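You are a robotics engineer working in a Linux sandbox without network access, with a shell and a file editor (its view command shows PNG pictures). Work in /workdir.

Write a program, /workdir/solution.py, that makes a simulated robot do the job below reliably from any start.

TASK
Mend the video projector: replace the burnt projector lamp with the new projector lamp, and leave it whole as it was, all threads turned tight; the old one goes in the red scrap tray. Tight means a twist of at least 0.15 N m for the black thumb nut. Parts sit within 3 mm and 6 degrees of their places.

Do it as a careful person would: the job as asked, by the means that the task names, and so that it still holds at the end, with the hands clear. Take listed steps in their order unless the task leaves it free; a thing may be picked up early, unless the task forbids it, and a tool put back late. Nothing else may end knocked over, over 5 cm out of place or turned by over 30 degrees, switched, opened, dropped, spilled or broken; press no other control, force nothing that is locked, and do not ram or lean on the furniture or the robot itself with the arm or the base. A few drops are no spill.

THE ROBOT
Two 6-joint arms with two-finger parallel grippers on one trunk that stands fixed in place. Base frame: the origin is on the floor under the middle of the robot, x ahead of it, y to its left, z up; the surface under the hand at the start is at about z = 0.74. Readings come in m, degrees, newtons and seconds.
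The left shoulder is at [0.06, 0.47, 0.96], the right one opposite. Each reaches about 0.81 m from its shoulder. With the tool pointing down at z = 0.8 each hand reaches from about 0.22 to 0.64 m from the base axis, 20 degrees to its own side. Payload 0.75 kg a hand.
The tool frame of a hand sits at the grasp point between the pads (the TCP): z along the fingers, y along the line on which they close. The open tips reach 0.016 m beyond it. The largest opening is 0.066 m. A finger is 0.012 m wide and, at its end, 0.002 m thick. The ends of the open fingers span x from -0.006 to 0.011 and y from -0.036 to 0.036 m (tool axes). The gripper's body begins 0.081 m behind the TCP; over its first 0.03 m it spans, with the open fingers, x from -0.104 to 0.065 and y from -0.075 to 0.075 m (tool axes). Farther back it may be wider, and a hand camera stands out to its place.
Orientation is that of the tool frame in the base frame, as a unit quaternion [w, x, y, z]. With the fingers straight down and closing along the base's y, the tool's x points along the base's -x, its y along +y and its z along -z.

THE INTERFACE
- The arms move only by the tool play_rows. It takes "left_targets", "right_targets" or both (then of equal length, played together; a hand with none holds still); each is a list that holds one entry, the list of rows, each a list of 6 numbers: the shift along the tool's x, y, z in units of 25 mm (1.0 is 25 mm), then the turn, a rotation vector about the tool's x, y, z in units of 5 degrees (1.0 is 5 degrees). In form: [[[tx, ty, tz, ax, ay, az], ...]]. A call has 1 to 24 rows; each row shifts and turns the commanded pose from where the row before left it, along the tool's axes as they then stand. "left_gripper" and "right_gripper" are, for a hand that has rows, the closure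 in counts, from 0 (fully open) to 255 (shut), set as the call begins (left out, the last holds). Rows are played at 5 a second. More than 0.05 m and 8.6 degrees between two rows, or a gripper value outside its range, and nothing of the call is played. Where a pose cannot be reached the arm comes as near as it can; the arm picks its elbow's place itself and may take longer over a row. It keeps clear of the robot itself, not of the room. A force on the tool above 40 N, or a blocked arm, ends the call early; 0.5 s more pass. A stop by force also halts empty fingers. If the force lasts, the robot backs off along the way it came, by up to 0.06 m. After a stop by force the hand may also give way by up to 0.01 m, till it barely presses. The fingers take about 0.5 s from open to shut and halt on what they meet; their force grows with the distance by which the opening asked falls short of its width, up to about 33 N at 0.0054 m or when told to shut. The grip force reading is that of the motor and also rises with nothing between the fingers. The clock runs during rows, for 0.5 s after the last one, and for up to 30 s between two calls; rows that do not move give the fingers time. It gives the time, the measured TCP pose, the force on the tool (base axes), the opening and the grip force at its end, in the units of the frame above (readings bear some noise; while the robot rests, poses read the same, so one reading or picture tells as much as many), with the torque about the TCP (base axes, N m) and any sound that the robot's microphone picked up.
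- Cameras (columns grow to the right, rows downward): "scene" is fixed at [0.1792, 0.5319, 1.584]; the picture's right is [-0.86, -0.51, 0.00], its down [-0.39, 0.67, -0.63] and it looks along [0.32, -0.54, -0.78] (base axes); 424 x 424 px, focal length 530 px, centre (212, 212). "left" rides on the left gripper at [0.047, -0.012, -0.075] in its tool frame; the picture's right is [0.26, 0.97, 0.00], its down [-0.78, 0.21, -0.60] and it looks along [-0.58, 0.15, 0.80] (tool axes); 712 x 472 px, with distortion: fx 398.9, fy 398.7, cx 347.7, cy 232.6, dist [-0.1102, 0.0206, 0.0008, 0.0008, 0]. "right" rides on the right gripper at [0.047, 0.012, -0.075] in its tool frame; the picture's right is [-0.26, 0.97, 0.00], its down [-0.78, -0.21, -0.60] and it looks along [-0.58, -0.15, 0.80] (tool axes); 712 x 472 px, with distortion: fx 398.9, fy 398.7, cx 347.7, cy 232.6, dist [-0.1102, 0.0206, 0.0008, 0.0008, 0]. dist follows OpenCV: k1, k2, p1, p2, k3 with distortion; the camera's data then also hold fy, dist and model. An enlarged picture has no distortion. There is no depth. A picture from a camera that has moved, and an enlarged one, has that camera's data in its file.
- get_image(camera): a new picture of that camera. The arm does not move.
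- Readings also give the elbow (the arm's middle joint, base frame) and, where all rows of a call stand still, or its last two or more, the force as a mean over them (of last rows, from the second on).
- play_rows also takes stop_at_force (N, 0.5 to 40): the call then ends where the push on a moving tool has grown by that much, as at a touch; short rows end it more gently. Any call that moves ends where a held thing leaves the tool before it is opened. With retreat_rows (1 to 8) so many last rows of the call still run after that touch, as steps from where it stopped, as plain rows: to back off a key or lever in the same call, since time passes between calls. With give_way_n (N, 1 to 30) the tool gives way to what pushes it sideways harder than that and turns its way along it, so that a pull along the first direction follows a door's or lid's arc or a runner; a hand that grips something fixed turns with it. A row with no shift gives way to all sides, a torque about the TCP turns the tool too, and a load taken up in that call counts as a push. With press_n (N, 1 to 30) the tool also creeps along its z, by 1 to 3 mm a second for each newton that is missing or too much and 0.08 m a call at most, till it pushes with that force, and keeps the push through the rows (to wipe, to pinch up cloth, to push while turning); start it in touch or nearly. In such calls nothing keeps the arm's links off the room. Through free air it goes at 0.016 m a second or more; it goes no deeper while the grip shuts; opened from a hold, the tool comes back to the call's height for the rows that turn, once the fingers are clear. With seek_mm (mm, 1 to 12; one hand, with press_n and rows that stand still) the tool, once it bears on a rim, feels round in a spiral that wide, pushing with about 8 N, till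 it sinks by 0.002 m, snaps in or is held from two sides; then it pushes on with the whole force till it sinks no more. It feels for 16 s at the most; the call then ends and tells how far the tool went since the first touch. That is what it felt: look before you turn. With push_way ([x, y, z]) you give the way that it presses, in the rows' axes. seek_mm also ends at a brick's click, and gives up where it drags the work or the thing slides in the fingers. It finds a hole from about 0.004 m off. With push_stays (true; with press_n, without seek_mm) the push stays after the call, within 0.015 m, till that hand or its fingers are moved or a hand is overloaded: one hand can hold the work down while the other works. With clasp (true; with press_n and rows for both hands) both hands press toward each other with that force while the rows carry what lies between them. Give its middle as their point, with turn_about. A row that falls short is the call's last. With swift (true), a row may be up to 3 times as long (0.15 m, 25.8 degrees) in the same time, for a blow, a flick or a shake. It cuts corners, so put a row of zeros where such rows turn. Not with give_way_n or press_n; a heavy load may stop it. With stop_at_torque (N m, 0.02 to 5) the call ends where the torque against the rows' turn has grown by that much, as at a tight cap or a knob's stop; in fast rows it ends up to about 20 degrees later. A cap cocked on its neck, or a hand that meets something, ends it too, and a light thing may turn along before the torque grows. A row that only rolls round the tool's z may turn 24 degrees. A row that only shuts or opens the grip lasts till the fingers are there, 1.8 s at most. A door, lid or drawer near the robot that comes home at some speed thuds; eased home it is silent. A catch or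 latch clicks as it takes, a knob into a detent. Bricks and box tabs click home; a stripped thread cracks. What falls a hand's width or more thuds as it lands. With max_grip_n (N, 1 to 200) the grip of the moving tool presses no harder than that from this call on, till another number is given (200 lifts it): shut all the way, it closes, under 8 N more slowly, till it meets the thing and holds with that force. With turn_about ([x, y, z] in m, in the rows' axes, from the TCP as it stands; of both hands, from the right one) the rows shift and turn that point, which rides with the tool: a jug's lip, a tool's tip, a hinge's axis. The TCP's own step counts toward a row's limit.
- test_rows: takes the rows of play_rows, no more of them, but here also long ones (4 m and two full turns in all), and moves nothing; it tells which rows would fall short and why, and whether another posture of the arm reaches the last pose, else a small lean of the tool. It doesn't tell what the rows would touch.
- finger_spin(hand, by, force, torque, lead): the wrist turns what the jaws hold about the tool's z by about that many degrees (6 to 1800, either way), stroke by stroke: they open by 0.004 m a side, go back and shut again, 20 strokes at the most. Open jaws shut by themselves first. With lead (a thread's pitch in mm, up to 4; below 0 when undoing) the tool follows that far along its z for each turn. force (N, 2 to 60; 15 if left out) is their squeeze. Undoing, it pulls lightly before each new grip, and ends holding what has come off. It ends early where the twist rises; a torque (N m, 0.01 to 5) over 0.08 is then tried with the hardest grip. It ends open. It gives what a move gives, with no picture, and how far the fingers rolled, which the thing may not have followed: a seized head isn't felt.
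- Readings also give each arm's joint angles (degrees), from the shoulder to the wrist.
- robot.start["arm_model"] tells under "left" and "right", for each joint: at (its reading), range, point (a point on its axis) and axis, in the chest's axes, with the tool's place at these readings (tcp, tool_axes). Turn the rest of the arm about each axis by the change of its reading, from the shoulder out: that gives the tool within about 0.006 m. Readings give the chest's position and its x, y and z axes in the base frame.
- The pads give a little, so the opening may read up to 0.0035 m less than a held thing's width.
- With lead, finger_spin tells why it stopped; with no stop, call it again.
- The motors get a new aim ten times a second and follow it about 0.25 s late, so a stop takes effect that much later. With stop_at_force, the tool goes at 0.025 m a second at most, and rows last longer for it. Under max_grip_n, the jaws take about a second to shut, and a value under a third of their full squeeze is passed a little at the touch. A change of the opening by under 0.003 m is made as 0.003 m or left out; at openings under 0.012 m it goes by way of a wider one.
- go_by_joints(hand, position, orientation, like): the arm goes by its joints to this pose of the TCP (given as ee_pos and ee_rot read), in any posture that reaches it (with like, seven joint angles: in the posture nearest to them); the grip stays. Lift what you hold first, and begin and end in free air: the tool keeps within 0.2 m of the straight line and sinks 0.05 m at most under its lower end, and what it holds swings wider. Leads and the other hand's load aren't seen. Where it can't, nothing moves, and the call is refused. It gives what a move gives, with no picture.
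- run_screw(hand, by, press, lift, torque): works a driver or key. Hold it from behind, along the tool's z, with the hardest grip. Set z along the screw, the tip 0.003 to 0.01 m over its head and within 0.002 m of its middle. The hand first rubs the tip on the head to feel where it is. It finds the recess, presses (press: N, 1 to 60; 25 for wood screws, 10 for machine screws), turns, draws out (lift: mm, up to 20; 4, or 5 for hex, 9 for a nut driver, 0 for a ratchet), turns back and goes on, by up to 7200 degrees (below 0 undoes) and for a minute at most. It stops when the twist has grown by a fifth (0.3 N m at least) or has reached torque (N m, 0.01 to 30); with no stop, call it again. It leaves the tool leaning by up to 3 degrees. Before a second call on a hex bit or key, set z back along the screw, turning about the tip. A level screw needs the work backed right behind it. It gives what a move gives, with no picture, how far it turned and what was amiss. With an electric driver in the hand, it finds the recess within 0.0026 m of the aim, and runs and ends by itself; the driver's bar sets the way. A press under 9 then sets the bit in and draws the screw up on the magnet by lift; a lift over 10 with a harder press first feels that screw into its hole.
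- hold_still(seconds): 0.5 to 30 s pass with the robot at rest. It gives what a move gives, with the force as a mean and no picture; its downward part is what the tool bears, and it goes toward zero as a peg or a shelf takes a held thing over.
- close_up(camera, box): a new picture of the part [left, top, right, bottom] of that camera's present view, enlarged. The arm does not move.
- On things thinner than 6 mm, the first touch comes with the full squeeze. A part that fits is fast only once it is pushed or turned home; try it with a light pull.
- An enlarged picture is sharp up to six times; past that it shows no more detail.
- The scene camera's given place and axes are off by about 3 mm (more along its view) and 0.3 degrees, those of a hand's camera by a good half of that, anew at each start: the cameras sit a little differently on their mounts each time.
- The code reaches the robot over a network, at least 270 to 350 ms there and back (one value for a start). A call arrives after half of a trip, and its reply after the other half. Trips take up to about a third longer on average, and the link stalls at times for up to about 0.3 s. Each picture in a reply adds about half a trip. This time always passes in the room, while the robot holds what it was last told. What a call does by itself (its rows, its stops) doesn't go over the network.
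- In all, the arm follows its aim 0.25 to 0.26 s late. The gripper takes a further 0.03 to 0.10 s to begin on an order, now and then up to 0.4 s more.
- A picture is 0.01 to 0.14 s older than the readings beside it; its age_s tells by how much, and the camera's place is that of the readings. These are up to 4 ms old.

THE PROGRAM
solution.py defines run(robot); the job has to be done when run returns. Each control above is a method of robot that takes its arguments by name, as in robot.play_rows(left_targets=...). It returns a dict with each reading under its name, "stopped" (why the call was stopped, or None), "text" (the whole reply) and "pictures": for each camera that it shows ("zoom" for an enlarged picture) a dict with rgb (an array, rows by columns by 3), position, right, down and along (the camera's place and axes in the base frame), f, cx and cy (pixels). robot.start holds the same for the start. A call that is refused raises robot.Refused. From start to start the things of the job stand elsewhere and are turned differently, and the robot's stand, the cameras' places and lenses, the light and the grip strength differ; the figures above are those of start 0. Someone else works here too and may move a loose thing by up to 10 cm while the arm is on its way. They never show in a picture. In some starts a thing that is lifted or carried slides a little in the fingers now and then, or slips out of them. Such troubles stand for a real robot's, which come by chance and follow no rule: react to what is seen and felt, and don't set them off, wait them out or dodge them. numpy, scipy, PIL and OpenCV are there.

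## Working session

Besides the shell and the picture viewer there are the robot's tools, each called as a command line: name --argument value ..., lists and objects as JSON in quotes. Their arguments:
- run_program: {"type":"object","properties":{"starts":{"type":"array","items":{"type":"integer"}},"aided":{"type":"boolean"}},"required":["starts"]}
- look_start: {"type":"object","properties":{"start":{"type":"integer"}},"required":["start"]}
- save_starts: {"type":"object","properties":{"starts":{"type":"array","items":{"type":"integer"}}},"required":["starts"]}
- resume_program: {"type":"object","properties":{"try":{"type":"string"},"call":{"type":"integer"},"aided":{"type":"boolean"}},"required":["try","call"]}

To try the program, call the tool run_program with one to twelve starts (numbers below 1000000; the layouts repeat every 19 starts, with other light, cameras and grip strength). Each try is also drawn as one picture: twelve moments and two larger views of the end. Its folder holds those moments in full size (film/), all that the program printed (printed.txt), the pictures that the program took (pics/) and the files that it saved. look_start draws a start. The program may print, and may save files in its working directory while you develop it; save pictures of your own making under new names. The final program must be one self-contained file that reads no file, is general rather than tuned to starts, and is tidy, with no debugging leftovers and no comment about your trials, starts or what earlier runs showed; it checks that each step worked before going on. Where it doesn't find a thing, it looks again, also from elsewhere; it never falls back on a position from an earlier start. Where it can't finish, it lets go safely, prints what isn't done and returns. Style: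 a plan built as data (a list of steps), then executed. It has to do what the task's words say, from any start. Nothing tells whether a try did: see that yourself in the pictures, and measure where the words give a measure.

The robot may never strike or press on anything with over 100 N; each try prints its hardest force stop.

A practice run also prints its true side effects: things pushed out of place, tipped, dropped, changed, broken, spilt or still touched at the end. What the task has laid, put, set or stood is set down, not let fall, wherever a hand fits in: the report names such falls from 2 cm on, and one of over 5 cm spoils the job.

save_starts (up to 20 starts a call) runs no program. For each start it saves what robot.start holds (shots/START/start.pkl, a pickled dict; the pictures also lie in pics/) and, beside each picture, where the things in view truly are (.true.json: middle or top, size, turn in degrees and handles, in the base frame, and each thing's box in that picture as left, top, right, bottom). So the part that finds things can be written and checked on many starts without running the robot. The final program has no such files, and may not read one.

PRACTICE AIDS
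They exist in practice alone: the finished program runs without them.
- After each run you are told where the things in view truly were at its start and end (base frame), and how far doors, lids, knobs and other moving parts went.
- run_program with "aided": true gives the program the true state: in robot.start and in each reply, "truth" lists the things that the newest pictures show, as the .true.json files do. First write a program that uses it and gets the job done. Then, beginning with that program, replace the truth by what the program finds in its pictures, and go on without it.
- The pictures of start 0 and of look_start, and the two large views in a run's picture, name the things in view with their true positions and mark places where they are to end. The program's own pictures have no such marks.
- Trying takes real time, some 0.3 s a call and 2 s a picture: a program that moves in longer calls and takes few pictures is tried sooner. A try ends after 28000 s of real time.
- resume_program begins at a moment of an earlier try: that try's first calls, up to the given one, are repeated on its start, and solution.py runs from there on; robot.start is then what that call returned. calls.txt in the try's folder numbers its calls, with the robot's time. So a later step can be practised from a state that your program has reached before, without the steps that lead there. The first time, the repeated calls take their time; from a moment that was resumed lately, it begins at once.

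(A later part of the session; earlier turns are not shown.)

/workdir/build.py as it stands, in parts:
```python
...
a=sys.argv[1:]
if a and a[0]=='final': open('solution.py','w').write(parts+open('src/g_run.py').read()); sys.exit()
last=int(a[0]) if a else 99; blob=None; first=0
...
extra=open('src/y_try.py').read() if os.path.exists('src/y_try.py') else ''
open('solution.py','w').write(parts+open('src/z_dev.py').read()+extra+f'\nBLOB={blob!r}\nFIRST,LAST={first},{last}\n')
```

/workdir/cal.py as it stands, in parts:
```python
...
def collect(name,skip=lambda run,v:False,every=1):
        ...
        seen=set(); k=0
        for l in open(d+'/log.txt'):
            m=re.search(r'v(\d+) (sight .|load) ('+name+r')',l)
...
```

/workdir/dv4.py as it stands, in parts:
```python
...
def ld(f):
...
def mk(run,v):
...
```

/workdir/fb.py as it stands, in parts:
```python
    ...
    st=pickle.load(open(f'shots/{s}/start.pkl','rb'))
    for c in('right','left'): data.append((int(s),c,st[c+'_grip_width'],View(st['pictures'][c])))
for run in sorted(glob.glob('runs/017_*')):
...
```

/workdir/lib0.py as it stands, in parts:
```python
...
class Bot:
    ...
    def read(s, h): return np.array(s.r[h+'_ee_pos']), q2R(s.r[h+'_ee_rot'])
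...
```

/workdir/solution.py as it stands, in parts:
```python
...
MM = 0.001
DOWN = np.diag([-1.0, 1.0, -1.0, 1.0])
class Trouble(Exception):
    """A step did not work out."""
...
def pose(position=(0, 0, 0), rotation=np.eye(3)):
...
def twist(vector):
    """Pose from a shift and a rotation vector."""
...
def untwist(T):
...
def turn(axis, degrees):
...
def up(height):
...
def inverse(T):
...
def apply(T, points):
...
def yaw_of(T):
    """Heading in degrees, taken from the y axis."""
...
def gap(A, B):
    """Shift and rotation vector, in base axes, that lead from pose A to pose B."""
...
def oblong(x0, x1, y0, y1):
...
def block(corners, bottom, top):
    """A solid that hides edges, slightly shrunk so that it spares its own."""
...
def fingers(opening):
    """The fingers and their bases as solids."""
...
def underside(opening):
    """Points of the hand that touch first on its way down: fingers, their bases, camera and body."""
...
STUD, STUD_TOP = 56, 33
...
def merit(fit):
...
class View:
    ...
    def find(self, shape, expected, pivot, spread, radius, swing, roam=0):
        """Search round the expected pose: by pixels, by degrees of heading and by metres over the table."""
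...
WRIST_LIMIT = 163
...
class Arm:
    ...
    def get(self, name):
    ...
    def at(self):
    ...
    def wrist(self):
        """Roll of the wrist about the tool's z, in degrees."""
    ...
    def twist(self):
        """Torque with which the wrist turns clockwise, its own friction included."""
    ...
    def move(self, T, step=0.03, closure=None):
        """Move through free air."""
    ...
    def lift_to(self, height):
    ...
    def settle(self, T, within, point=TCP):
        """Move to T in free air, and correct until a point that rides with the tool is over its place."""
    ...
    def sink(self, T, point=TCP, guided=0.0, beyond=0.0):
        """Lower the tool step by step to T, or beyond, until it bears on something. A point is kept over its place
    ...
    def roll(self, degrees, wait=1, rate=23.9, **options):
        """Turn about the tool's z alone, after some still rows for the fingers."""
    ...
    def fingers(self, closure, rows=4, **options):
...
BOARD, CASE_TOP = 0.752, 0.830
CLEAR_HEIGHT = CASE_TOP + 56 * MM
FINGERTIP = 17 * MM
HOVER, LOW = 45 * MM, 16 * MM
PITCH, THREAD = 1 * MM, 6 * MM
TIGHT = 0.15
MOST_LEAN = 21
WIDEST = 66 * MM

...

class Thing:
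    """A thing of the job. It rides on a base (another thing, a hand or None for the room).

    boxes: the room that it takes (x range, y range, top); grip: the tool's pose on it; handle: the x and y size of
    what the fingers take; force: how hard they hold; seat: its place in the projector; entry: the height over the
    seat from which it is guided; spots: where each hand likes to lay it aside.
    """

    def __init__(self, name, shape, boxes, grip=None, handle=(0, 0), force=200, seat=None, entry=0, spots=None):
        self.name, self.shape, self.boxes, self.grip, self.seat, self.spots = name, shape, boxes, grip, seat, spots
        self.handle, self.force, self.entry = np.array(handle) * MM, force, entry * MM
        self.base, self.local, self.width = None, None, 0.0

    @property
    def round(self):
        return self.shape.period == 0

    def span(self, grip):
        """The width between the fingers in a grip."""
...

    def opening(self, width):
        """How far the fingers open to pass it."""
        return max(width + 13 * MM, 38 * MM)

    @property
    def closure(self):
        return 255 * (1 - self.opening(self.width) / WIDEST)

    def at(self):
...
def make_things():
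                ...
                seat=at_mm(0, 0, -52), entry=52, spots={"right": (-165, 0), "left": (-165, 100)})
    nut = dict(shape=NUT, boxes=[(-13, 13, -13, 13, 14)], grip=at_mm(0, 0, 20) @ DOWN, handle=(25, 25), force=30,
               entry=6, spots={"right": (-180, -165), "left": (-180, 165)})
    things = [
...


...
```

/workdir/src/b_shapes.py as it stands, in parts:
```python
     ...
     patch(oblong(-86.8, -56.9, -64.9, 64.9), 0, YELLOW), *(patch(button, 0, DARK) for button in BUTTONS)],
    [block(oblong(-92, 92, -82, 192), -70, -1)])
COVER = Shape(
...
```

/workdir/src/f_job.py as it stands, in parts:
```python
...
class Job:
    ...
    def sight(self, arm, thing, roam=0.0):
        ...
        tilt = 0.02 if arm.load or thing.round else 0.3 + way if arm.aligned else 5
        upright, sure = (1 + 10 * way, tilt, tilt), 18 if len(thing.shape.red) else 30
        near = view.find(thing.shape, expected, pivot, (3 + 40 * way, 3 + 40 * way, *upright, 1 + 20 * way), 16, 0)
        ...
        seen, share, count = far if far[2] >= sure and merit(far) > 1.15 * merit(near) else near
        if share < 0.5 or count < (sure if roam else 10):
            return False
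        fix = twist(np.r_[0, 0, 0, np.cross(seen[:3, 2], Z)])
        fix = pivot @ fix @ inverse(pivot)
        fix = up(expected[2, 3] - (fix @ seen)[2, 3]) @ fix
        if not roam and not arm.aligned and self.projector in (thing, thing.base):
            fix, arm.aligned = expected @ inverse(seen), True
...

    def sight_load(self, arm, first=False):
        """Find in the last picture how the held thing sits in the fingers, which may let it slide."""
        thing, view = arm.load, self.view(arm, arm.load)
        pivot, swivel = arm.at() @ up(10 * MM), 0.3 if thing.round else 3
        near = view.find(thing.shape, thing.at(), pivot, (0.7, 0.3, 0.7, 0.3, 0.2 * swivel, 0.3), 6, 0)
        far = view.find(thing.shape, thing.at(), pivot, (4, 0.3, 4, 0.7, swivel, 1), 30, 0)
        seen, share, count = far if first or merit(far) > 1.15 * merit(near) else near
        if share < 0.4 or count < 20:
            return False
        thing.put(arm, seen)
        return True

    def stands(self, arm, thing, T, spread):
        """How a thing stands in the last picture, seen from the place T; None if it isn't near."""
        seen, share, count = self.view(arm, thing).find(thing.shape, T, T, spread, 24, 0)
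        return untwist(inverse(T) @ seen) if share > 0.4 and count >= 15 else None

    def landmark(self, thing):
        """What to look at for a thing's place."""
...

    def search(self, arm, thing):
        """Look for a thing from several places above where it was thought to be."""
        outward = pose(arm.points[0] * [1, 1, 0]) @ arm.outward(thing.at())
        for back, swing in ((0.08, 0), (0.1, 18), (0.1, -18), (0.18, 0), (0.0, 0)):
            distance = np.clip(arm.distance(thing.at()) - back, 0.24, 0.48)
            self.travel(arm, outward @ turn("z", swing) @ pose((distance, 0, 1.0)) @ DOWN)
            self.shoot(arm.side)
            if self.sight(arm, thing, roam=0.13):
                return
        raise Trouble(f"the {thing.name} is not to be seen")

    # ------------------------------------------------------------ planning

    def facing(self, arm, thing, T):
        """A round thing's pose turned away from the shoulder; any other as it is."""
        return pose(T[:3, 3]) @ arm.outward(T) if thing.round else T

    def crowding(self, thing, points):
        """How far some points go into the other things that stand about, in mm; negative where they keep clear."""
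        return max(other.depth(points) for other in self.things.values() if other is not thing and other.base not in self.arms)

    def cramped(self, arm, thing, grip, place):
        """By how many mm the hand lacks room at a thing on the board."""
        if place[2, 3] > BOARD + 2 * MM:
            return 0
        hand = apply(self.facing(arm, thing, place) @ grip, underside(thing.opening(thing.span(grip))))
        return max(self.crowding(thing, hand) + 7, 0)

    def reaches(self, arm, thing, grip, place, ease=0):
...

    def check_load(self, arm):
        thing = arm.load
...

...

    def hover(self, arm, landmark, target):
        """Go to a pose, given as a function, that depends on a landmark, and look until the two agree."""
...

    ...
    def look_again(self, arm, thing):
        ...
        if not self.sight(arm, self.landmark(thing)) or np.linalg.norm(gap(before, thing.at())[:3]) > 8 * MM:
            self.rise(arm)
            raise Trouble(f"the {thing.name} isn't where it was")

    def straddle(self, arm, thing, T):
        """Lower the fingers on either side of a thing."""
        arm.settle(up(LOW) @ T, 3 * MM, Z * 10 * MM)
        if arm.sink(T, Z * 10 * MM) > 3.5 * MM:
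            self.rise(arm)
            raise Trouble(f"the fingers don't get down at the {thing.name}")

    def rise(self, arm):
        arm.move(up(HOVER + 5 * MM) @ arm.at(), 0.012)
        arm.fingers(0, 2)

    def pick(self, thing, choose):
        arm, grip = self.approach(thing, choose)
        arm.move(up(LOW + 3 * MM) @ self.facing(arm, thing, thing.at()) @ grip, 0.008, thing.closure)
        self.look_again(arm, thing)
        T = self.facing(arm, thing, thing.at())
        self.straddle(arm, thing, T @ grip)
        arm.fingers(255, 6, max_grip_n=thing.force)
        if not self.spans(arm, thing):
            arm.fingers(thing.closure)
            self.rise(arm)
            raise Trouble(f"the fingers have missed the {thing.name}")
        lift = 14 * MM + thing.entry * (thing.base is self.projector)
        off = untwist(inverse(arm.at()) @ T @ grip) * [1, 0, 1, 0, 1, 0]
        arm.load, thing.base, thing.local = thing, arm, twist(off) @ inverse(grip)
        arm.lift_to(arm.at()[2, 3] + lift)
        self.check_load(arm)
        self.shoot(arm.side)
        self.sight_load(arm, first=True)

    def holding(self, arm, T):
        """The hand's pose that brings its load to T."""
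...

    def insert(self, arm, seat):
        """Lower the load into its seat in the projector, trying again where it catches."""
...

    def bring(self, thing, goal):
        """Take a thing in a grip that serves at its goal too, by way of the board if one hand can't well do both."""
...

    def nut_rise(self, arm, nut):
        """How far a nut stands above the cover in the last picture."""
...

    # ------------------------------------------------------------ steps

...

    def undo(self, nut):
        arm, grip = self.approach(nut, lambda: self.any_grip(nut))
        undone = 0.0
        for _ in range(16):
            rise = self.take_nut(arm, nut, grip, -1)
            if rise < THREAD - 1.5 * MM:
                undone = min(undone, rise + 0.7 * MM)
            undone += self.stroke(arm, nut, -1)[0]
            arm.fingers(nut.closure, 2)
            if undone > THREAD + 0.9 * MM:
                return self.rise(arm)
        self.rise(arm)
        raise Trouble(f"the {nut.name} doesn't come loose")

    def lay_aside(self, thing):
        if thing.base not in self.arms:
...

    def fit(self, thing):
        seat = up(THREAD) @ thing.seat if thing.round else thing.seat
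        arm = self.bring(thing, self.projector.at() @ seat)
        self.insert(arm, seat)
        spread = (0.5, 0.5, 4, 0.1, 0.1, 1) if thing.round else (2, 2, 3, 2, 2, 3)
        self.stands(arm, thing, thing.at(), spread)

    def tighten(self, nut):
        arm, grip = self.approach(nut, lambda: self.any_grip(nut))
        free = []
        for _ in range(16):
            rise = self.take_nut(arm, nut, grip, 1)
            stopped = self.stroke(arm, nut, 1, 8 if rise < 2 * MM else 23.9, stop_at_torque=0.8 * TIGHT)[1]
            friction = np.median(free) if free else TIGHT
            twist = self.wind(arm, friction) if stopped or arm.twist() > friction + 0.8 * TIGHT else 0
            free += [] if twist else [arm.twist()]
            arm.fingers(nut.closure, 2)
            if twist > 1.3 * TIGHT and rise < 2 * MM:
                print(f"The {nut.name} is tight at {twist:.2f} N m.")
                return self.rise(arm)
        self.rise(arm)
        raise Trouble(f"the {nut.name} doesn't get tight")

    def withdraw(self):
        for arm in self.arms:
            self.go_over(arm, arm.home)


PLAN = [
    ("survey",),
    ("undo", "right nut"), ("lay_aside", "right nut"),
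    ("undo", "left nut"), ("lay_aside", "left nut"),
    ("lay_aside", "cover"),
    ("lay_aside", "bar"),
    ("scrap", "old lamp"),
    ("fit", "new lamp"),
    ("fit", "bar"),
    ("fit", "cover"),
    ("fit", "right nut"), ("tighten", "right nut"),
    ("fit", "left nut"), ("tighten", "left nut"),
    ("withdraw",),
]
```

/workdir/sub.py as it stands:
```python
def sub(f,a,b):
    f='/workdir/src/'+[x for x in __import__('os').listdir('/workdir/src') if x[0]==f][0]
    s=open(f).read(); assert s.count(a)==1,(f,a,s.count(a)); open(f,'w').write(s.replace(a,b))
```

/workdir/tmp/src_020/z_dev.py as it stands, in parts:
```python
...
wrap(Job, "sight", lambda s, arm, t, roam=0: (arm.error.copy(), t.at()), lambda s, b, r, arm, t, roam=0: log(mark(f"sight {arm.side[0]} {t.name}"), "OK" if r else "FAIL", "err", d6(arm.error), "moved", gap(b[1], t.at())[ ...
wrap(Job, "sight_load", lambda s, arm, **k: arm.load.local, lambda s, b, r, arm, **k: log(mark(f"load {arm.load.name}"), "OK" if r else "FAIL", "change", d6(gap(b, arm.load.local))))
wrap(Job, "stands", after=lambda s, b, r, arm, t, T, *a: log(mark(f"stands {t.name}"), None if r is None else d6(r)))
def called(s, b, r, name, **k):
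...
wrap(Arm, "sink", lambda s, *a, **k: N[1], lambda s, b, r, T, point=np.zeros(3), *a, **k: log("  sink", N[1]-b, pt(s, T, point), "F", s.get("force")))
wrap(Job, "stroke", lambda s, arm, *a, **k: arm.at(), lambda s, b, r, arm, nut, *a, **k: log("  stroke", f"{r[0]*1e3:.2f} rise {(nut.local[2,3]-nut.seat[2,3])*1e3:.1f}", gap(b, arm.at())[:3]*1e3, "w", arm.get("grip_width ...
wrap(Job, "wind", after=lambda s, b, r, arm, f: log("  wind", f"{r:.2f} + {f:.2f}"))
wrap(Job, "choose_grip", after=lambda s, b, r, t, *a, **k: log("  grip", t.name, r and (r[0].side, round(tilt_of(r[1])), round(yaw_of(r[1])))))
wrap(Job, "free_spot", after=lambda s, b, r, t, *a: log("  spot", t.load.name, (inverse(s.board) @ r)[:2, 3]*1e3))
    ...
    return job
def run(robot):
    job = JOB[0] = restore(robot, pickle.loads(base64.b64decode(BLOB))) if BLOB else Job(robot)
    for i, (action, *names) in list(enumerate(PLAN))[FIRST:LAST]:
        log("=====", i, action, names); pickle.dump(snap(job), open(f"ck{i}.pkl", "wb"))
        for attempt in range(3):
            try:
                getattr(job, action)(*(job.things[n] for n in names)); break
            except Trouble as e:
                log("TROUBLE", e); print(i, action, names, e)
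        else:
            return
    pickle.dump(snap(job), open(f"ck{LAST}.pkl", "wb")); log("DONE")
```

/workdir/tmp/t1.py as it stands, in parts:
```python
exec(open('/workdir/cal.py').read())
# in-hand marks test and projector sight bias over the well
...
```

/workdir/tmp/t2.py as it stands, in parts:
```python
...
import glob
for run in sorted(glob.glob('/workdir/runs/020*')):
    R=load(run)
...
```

```bash
cd /workdir && cat > tmp/e8.py <<'E'
import sys; sys.path.insert(0,'/workdir')
from sub import sub
sub('b','[block(oblong(-92, 92, -82, 192), -70, -1)]','[block(oblong(-92, 92, -82, 192), -70, -5)]')
# ---- things
sub('e','''HOVER, LOW = 45 * MM, 16 * MM
PITCH, THREAD = 1 * MM, 6 * MM
TIGHT = 0.15
''','''HOVER, LOW = 45 * MM, 16 * MM
PITCH, THREAD = 1 * MM, 6 * MM
TIGHT = 0.15
HARDEST, SLIPPING = 200, 25
''')
sub('e','''class Thing:''','''def passing(width):
    """How far the fingers open to pass a thing of some width."""
    return np.clip(width + 13 * MM, 38 * MM, WIDEST)


def closure(opening):
    return 255 * (1 - opening / WIDEST)


class Thing:''')
sub('e','''what the fingers take; force: how hard they hold; seat: its place in the projector; entry: the height over the
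    seat from which it is guided; spots: where each hand likes to lay it aside.
''','''what the fingers take; seat: its place in the projector; perch: where it rests before it is screwed down;
    entry: the height over the perch from which it is guided; spots: where each hand likes to lay it aside.
''')
sub('e','handle=(0, 0), force=200, seat=None,','handle=(0, 0), seat=np.eye(4),')
sub('e','''        self.handle, self.force, self.entry = np.array(handle) * MM, force, entry * MM
        self.base, self.local, self.width = None, None, 0.0

    @property
    def round(self):
        return self.shape.period == 0
''','''        self.handle, self.entry, self.round = np.array(handle) * MM, entry * MM, shape.period == 0
        self.perch = up(THREAD * self.round) @ seat
        self.base, self.local, self.width = None, None, 0.0
''')
sub('e','''    def opening(self, width):
        """How far the fingers open to pass it."""
        return max(width + 13 * MM, 38 * MM)

    @property
    def closure(self):
        return 255 * (1 - self.opening(self.width) / WIDEST)
''','''    @property
    def closure(self):
        return closure(passing(self.width))
''')
sub('e','handle=(25, 25), force=30,\n               entry=6,','handle=(25, 25), entry=6,\n              ')
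# ---- job
sub('f','''        if share < 0.5 or count < (sure if roam else 10):
            return False
        fix = twist(np.r_[0, 0, 0, np.cross(seen[:3, 2], Z)])
        fix = pivot @ fix @ inverse(pivot)
        fix = up(expected[2, 3] - (fix @ seen)[2, 3]) @ fix
''','''        fix = pivot @ twist(np.r_[0, 0, 0, np.cross(seen[:3, 2], Z)]) @ inverse(pivot)
        too_low = expected[2, 3] - (fix @ seen)[2, 3]
        if share < 0.65 or count < (sure if roam else 12) or abs(too_low) > 12 * MM:
            return False
        fix = up(too_low) @ fix
''')
sub('f','18 if len(thing.shape.red) else 30','24 if len(thing.shape.red) else 40')
s=open('src/f_job.py').read()
def between(a,b,new):
    global s
    i=s.index(a); j=s.index(b,i) if b else len(s); s=s[:i]+new+s[j:]
between('    def sight_load(','    def landmark(','''    def sight_load(self, arm, first=False):
        """Find in the last picture how the held thing sits in the fingers, or later whether it has slid."""
        thing, view = arm.load, self.view(arm, arm.load)
        shape, pivot = thing.shape if first else thing.shape.marks, arm.at() @ up(10 * MM)
        stayed = view.fit(shape, thing.at(), thing.at(), pivot, (0.01,) * 6)
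        slid = view.find(shape, thing.at(), pivot, (4, 0.3, 4, 0.7, 0.3 if thing.round else 3, 1), 44, 0)
        if slid[1] > 0.6 and slid[2] > 15 and (first or merit(slid) > 1.15 * merit(stayed)):
            thing.put(arm, slid[0])

    def offset(self, arm, thing):
        """How a thing in the projector stands off its place in the last picture; None if it isn't there."""
        T, spread = thing.at(), (0.5, 0.5, 4, 0.1, 0.1, 1) if thing.round else (2, 2, 3, 1, 1, 3)
        seen, share, count = self.view(arm, thing).find(thing.shape.marks, T, T, spread, 24, 0)
        return untwist(inverse(T) @ seen) if share > 0.6 and count > 15 else None

''')
between('    def search(','    # ---','''    def search(self, arm, thing):
        """Look for a thing from several places above where it was thought to be; a loose one may have fallen."""
        last, outward = thing.local, pose(arm.points[0] * [1, 1, 0]) @ arm.outward(thing.at())
        loose = thing.base is None and thing.grip is not None
        levels = {BOARD, CASE_TOP, CASE_TOP + 21 * MM * (self.cover.base is self.projector)} if loose else {last[2, 3]}
        for back, swing in ((0.08, 0), (0.1, 18), (0.1, -18), (0.18, 0), (0.0, 0)):
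            distance = np.clip(arm.distance(thing.at()) - back, 0.24, 0.48)
            self.travel(arm, outward @ turn("z", swing) @ pose((distance, 0, 1.0)) @ DOWN)
            self.shoot(arm.side)
            for level in sorted(levels, key=lambda level: abs(level - last[2, 3])):
                thing.local = up(level - last[2, 3]) @ last
                if self.sight(arm, thing, roam=0.13):
                    return
            thing.local = last
        raise Trouble(f"the {thing.name} is not to be seen")

    def mislay(self, thing):
        """Take a thing to lie on whatever is under it."""
        T, level = thing.at(), BOARD
        for other, top in ((self.projector, 0), (self.cover, 21 * MM)):
            if other is not thing and other.depth([(*T[:2, 3], BOARD)]) > 0:
                level = max(level, other.at()[2, 3] + top)
        thing.put(None, pose((*T[:2, 3], level)) @ turn("z", yaw_of(T)))

    def over_seat(self, thing, T):
        return np.linalg.norm(gap(self.projector.at() @ thing.seat, T)[:2]) < 5 * MM

''')
between('        """By how many mm the hand lacks room','        return max(self.crowding','''        """By how many mm the hand lacks room at a thing outside its seat."""
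        if self.over_seat(thing, place):
            return 0
        hand = apply(self.facing(arm, thing, place) @ grip, underside(passing(thing.span(grip))))
''')
between('    def check_load(','    def hover(','''    def gone(self, arm):
        return arm.load and arm.get("grip_width") < arm.load.width - 5 * MM

    def check_load(self, arm):
        if self.gone(arm):
            raise Trouble(f"the {arm.load.name} has left the fingers")

''')
between('            self.rise(arm)\n            raise Trouble(f"the {thing.name} isn\'t where','    def holding(','''            raise Trouble(f"the {thing.name} isn't where it was")

    def straddle(self, arm, thing, T):
        """Lower the fingers on either side of a thing."""
        arm.settle(up(LOW) @ T, 3 * MM, Z * 10 * MM)
        if arm.sink(T, Z * 10 * MM) > 3.5 * MM:
            raise Trouble(f"the fingers don't get down at the {thing.name}")

    def rise(self, arm):
        arm.lift_to(arm.at()[2, 3] + HOVER - 3 * MM)
        arm.fingers(0, 2)

    def pick(self, thing, choose):
        arm, grip = self.approach(thing, choose)
        arm.move(up(LOW + 3 * MM) @ self.facing(arm, thing, thing.at()) @ grip, 0.008, thing.closure)
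        self.look_again(arm, thing)
        T = self.facing(arm, thing, thing.at())
        self.straddle(arm, thing, T @ grip)
        arm.fingers(255, 6, max_grip_n=HARDEST)
        if not -5 * MM < arm.get("grip_width") - thing.width < 3 * MM:
            self.mislay(thing)
            raise Trouble(f"the fingers have missed the {thing.name}")
        lift = 10 * MM + thing.entry * self.over_seat(thing, T)
        off = untwist(inverse(arm.at()) @ T @ grip) * [1, 0, 1, 0, 1, 0]
        arm.load, thing.base, thing.local = thing, arm, twist(off) @ inverse(grip)
        arm.lift_to(arm.at()[2, 3] + lift)
        self.check_load(arm)
        self.shoot(arm.side)
        self.sight_load(arm, first=True)

''')
between('    def insert(','    def bring(','''    def insert(self, arm):
        """Lower the load into its place in the projector, trying again round about where it catches."""
        thing, landmark = arm.load, self.landmark(self.projector)
        poise = max(thing.entry + 9 * MM, 40 * MM - thing.perch[2, 3])

        def target(height):
            return up(height) @ self.holding(arm, self.projector.at() @ thing.perch)

        self.hover(arm, landmark, lambda: target(CLEAR_HEIGHT - CASE_TOP - thing.perch[2, 3]))
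        self.sight_load(arm)
        for attempt in range(12):
            arm.settle(target(poise), 2.5 * MM)
            self.check_load(arm)
            self.shoot(arm.side)
            self.sight_load(arm)
            self.sight(arm, landmark)
            shift = pose(turn("z", 137.5 * attempt)[:3, 0] * 0.7 * MM * np.sqrt(max(attempt - 1, 0)))
            point = apply(thing.local, Z * (STUD_TOP * MM - thing.entry) * (thing is self.cover))
            arm.settle(shift @ target(thing.entry + 7 * MM), 0.7 * MM, point)
            height = arm.sink(shift @ target(0), point, thing.entry, 4 * MM)
            self.check_load(arm)
            if height < (1.5 if thing.round else 4) * MM:
                return self.let_go(arm, self.projector, self.projector.at() @ thing.perch)
            arm.lift_to(target(poise - 4 * MM)[2, 3])
        raise Trouble(f"the {thing.name} doesn't go into its place")

''')
between('    def nut_rise(','    # ------------------------------------------------------------ steps','''    def take_nut(self, arm, nut, grip, wound):
        """Put the fingers round a nut on its stud, with the wrist wound up to an angle; gives the nut's rise."""
        def target():
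            T = self.facing(arm, nut, nut.at()) @ grip
            return T @ turn("z", np.degrees(untwist(inverse(T) @ arm.goal())[5]))

        arm.move(up(LOW + 2 * MM) @ target(), 0.008, nut.closure)
        arm.lift_to(target()[2, 3] + LOW / 2)
        arm.roll(wound)
        self.look_again(arm, nut)
        off = self.offset(arm, nut)
        if off is not None:
            nut.local = up(off[2]) @ nut.local
        self.straddle(arm, nut, target())
        return nut.local[2, 3] - nut.seat[2, 3]

    def stroke(self, arm, nut, end, force):
        """Hold a nut and turn the wrist to an angle; gives the rise that this makes."""
        start = arm.wrist()
        arm.roll(end, 5, closure=255, max_grip_n=force)
        more = (start - end) / 360 * PITCH * (arm.get("grip_width") > nut.width - 5 * MM)
        nut.local = up(np.clip(nut.local[2, 3] - nut.seat[2, 3] + more, 0, THREAD)) @ nut.seat
        return more

''')
between('    def undo(','    def lay_aside(','''    def undo(self, nut):
        arm, grip = self.approach(nut, lambda: self.any_grip(nut))
        undone = nut.local[2, 3] - nut.seat[2, 3]
        for _ in range(14):
            rise = self.take_nut(arm, nut, grip, WRIST_LIMIT)
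            if rise < THREAD - 1.5 * MM:
                undone = min(undone, rise + 0.7 * MM)
            undone += self.stroke(arm, nut, -WRIST_LIMIT, HARDEST)
            arm.fingers(nut.closure, 2)
            if undone > THREAD + 0.9 * MM:
                return self.rise(arm)
        raise Trouble(f"the {nut.name} doesn't come loose")

''')
between('    def fit(','    def withdraw(','''    def fit(self, thing):
        arm = self.bring(thing, self.projector.at() @ thing.perch)
        self.insert(arm)
        if thing is self.cover:
            self.sight(arm, self.projector)
        off = self.offset(arm, thing)
        if off is None:
            self.mislay(thing)
        if off is None or np.abs(off[:3]).max() > 3 * MM:
            raise Trouble(f"the {thing.name} doesn't sit right")

    def tighten(self, nut):
        """Screw a nut down until the fingers, which hold it lightly, slip on it."""
        arm, grip = self.approach(nut, lambda: self.any_grip(nut))
        running = []
        for _ in range(14):
            down = self.take_nut(arm, nut, grip, -WRIST_LIMIT) < 1.6 * MM
            for end in (0, WRIST_LIMIT) if down else (WRIST_LIMIT,):
                self.stroke(arm, nut, end, SLIPPING)
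                torque = arm.twist() - min(np.median(running or [np.inf]), 0.8 * TIGHT)
                if down and torque > 1.25 * TIGHT:
                    print(f"The {nut.name} is tight at {torque:.2f} N m.")
                    arm.fingers(nut.closure, 2)
                    return self.rise(arm)
            running += [] if down else [arm.twist()]
            arm.fingers(nut.closure, 2)
        raise Trouble(f"the {nut.name} doesn't get tight")

''')
s=s.replace('''            self.go_over(arm, arm.home)


PLAN''','''            self.go_over(arm, arm.home)

    # ------------------------------------------------------------ mishaps

    def back_off(self):
        """Note what has left the fingers, and free the empty hands."""
        for arm in self.arms:
            if self.gone(arm):
                thing, arm.load = arm.load, None
                if self.over_seat(thing, thing.at()):
                    thing.base, thing.local = self.projector, thing.perch
                else:
                    self.mislay(thing)
            if not arm.load and arm.get("grip_width") < WIDEST - 3 * MM:
                arm.fingers(closure(passing(arm.get("grip_width"))))
                self.rise(arm)

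    def attempt(self, action, *arguments, tries=4):
        """Do something, and again after a mishap; tells whether it got done."""
        for count in range(tries):
            try:
                if count:
                    self.back_off()
                action(*arguments)
                return True
            except (Trouble, self.robot.Refused) as trouble:
                print(f"Trouble: {trouble}.")
        return False

    def give_up(self):
        self.attempt(self.back_off, tries=1)
        for arm in self.arms:
            if arm.load:
                self.attempt(self.lay_aside, arm.load, tries=2)
        self.attempt(self.withdraw, tries=2)


PLAN''')
open('src/f_job.py','w').write(s)
open('src/g_run.py','w').write('''

def run(robot):
    job = Job(robot)
    for number, (action, *names) in enumerate(PLAN):
        if not job.attempt(getattr(job, action), *(job.things[name] for name in names)):
            job.give_up()
            print("Not done:", "; ".join(" ".join(step).replace("_", " ") for step in PLAN[number:]))
            return
    print("The lamp is replaced and the projector is whole again.")
''')
# ---- harness
z=open('src/z_dev.py').read()
z=z.replace('''log(mark(f"load {arm.load.name}"), "OK" if r else "FAIL", "change",''','''log(mark(f"load {arm.load.name}"), "change",''')
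z=z.replace('''wrap(Job, "stands", after=lambda s, b, r, arm, t, T, *a:''','''wrap(Job, "offset", after=lambda s, b, r, arm, t:''')
z=z.replace('f"{r[0]*1e3:.2f} rise','f"{r*1e3:.2f} rise')
z=z.replace('''wrap(Job, "wind", after=lambda s, b, r, arm, f: log("  wind", f"{r:.2f} + {f:.2f}"))\n''','')
z=z[:z.index('def run(robot):')]+'''class Cap(Exception): pass
def capped(s, b, r, name, **k):
    if s.state["time_s"] > CAP[0]: raise Cap()
wrap(Job, "call", after=capped); CAP = [0]
_print = print
def print(*a, **k):
    _print(*a, **k)
    if not k and JOB[0]: log("PRINT", *a)
def run(robot):
    CAP[0] = 1750 if not BLOB else robot.start["time_s"] + SPAN
    job = JOB[0] = restore(robot, pickle.loads(base64.b64decode(BLOB))) if BLOB else Job(robot)
    try:
        for i, (action, *names) in list(enumerate(PLAN))[FIRST:LAST]:
            log("=====", i, action, names); pickle.dump(snap(job), open(f"ck{i}.pkl", "wb"))
            if not job.attempt(getattr(job, action), *(job.things[n] for n in names)):
                job.give_up(); print("Not done", i, action, names); return
    except Cap:
        return print("CAP")
    pickle.dump(snap(job), open(f"ck{LAST}.pkl", "wb")); log("DONE")
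SPAN = 900
'''
open('src/z_dev.py','w').write(z)
E
python3 tmp/e8.py; python3 build.py; python3 -m pyflakes solution.py 2>/dev/null | head; cat fake.py
```

```text
# dry run with a kinematic stand-in for the robot (no pictures): checks planning on all layouts
import sys,json,pickle,os,time
os.chdir('/workdir/tmp')
exec(''.join(open(f'/workdir/src/{f}.py').read() for f in ('a_math','b_shapes','c_vision','d_arm','e_things','f_job')))
class R: pass
for s in map(int,sys.argv[1:]):
    r=R(); r.start=pickle.load(open(f'/workdir/shots/{s}/start.pkl','rb')); j=Job(r); tr={}
    for cam in ('left','right','scene'): tr.update({t['name']:t for t in json.load(open(f'/workdir/shots/{s}/pics/000_{cam}.true.json'))['things'] if 'centre' in t})
    P=lambda n,z: pose((*tr[n]['centre'][:2],z))@turn('z',tr[n]['yaw']+90)
    j.projector.put(None,P('grey lamp cover',CASE_TOP)); j.board=P('grey lamp cover',BOARD); j.tray.put(None,P('red scrap tray',BOARD)); j.things['new lamp'].put(None,P('new projector lamp',BOARD))
    for n in ("old lamp", "bar", "cover", "right nut", "left nut"): j.things[n].base,j.things[n].local=j.projector,j.things[n].seat
    out=[]; t0=time.time()
    def pick(t,choose):
        a,g=choose(); t.base,t.local,a.load=a,inverse(g),t; out.append(f"{t.name[0]+t.name.split()[-1][0]}:{a.side[0]}{tilt_of(g):.0f}/{t.span(g)*1e3:.0f}")
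    def sd(a,T,rim=0): a.load.put(None,T); a.load=None; out[-1]+='(%d,%d)'%tuple(np.round((inverse(j.board)@T)[:2,3]*1e3))
    def ins(a,seat): a.load.base,a.load.local=j.projector,seat; a.load=None
    j.pick,j.set_down,j.insert,j.hover=pick,sd,ins,lambda *a: True; j.sight=j.stands=j.hover
    try:
        for act,*n in PLAN:
            if act in('lay_aside','scrap','fit'): getattr(j,act)(j.things[n[0]])
    except Exception as e: out.append(repr(e))
    print(s,' '.join(out),f'{time.time()-t0:.0f}s')
```

```bash
cd /workdir && cat > tmp/e9.py <<'E'
import sys; sys.path.insert(0,'/workdir')
from sub import sub
sub('f','''        if off is not None:
            nut.local = up(off[2]) @ nut.local
''','''        if off is not None:
            nut.local = up(off[2]) @ nut.local
        elif nut.local[2, 3] > nut.perch[2, 3] - 0.5 * MM:
            self.mislay(nut)
            raise Trouble(f"the {nut.name} has come off its stud")
''')
sub('f','''    def undo(self, nut):
''','''    def undo(self, nut):
        if nut.base is not self.projector:
            return
''')
sub('f','''        if off is None:
            self.mislay(thing)
        if off is None or np.abs(off[:3]).max() > 3 * MM:
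            raise Trouble(f"the {thing.name} doesn't sit right")
''','''        if off is None:
            self.mislay(thing)
            raise Trouble(f"the {thing.name} hasn't stayed in its place")
        if np.abs(off[:3]).max() > 3 * MM:
            thing.local = thing.local @ twist(off)
            raise Trouble(f"the {thing.name} doesn't sit right")
''')
sub('f','''slip on it."""
''','''slip on it."""
        if nut.base is not self.projector:
            self.fit(nut)
''')
E
python3 tmp/e9.py; sed -i 's/def ins(a,seat): a.load.base,a.load.local=j.projector,seat;/def ins(a): a.load.base,a.load.local=j.projector,a.load.perch;/; s/j.sight=j.stands=j.hover/j.sight=j.hover; j.offset=lambda *a: np.zeros(6)/' fake.py; (python3 fake.py 0 3 5 6 9 18 > tmp/fake.txt 2>&1 &); cat > tmp/t3.py <<'E'
exec(open('/workdir/cal.py').read())
import time
# seat checks on stored pictures
for d in sorted(glob.glob('runs/020*')):
    for l in open(d+'/log.txt'):
        m=re.search(r'v(\d+) stands (new lamp|bar|cover)',l)
        if m:
            j,a=mk(d,int(m.group(1))); t=j.things[m.group(2)]; ok=j.sight(a,j.landmark(t)); e=a.error.copy()
            ok2=j.sight(a,j.projector) if t is j.cover else ''
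            f=j.view(a,t).find(t.shape.marks,t.at(),t.at(),(2,2,3,1,1,3),24,0); o=j.offset(a,t)
            print(d,m.group(0),ok,ok2,'%.2f/%d'%f[1:],None if o is None else (o[:3]*1e3,np.degrees(o[3:])))
# survey
for d in sorted(glob.glob('runs/020*')+glob.glob('runs/019*')):
    p=ld(d+'/v001.pkl')['pic']; guess=pose((0.46,-0.03,CASE_TOP)); whole=Shape([PROJECTOR.edges,COVER.edges],solids=COVER.solids)
    T,sh,n=View(p,camera_of(p)).find(whole,guess,guess,(100,100,1,.3,.3,30),40,36,0.2); print(d,'%.2f/%d'%(sh,n),T[:3,3]*1e3,yaw_of(T))
for s in range(19):
    st=pickle.load(open(f'shots/{s}/start.pkl','rb')); out=[]
    for side in ('left','right'):
        p=st['pictures'][side]; m=inverse(reading(st,side))@camera_of(p)
        out.append('%.2f'%View(p,m).find(jaws(st[side+'_grip_width'],np.sign(m[1,3])),np.eye(4),m,(3,3,5,.2,.2,.2),36,0)[1])
    print(s,out,end=' ')
E
python3 tmp/t3.py; cat tmp/fake.txt
```

```text
runs/020_start18 v066 stands new lamp True  1.00/103 (array([-0.10,  0.64, -0.77]), array([-0.16,  0.07, -0.02]))
runs/020_start18 v074 stands bar True  0.85/131 (array([0.47, 0.64, 0.34]), array([ 0.02, -0.37, -0.11]))
runs/020_start18 v080 stands cover True True 0.96/213 (array([ 0.22,  0.32, -0.08]), array([ 0.08,  0.15, -0.02]))
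runs/020_start5 v063 stands new lamp True  1.00/103 (array([ 0.27, -0.08, -0.97]), array([0.13, 0.03, 0.69]))
runs/020_start5 v069 stands bar True  0.85/131 (array([-0.76, -0.34, -0.02]), array([ 0.18, -0.58, -0.02]))
runs/020_start6 v060 stands new lamp True  1.00/103 (array([-0.56,  0.61, -0.62]), array([-0.25, -0.31,  0.02]))
runs/020_start6 v068 stands bar True  0.81/124 (array([ 0.80, -0.77,  0.33]), array([-0.08, -0.33, -0.17]))
runs/020_start6 v074 stands cover True True 0.96/216 (array([ 0.04,  0.39, -0.32]), array([ 0.13,  0.09, -0.14]))
runs/019_start0 0.92/694 [447.83 -30.93 829.21] 0.21724233834615378
runs/019_start18 0.92/697 [494.79 -92.57 829.08] -0.12191738446468403
runs/019_start3 0.57/426 [ 445.73 -135.06  828.85] -0.18982274055198325
runs/019_start5 0.76/556 [450.23  70.46 829.86] 0.07041327664134843
runs/019_start6 0.91/711 [ 499.23 -131.98  829.88] -0.011572943592131638
runs/019_start9 0.91/721 [445.62  17.81 829.60] -0.1832132089347476
runs/020_start0 0.92/694 [447.83 -30.94 829.20] 0.2209105155972289
runs/020_start18 0.92/696 [494.79 -92.58 829.07] -0.11996275715182113
runs/020_start5 0.76/555 [450.29  70.52 829.81] 0.06646769262957757
runs/020_start6 0.91/709 [ 499.25 -131.93  829.79] -0.017880002407548664
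0 ['0.94', '0.97'] 1 ['0.97', '1.00'] 2 ['0.92', '0.97'] 3 ['0.97', '0.99'] 4 ['0.93', '0.99'] 5 ['0.94', '0.98'] 6 ['0.93', '0.97'] 7 ['0.97', '1.00'] 8 ['0.93', '0.99'] 9 ['0.93', '0.99'] 10 ['0.96', '0.97'] 11 ['0.97', '0.99'] 12 ['0.94', '0.98'] 13 ['0.95', '0.98'] 14 ['0.95', '0.98'] 15 ['0.96', '0.97'] 16 ['0.96', '0.98'] 17 ['0.95', '0.96'] 18 ['0.99', '0.97'] 0 rn:r0/25(-180,-165) ln:l6/25(-180,165) cc:r6/12(-90,-180) bb:r6/40(-165,-30) ol:r0/12(50,-190) nl:l0/12(-165,105) nl:r0/12 bb:r6/40 cc:r6/12 rn:r0/25 ln:l9/25 2s
3 rn:r0/25(-180,-165) ln:r0/25(-180,-90) cc:r0/12(-90,-180) bb:r0/40(-165,15) ol:r0/12(50,-190) nl:l0/12(-165,135) nl:r0/12 bb:r0/40 cc:r0/12 rn:r0/25 ln:r0/25 2s
5 rn:l9/25(-180,165) ln:l0/25(-180,225) cc:l0/12(-105,285) bb:l0/40(-165,30) ol:l0/12(-165,-90) ol:r0/12(50,-190) nl:l0/12 bb:l0/40 cc:l0/12 rn:l9/25 ln:l0/25 2s
6 rn:r0/25(-180,-165) ln:r6/25(-180,-105) cc:r0/12(-90,-180) bb:r0/40(-165,0) ol:r0/12(50,-190) nl:l15/12(-165,120) nl:r0/12 bb:r0/40 cc:r0/12 rn:r0/25 ln:r6/25 2s
9 rn:r3/25(-180,-165) ln:l0/25(-180,180) cc:l12/12(-150,285) bb:l12/40(-165,30) ol:r12/12(50,-190) nl:l6/12 bb:l12/40 cc:l12/12 rn:r3/25 ln:l0/25 2s
18 rn:r0/25(-180,-165) ln:r15/25(-180,-105) cc:r6/12(-90,-180) bb:r3/40(-165,0) ol:r0/12(50,-190) nl:l0/12(-165,120) nl:r0/12 bb:r3/40 cc:r6/12 rn:r0/25 ln:r15/25 1s
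```

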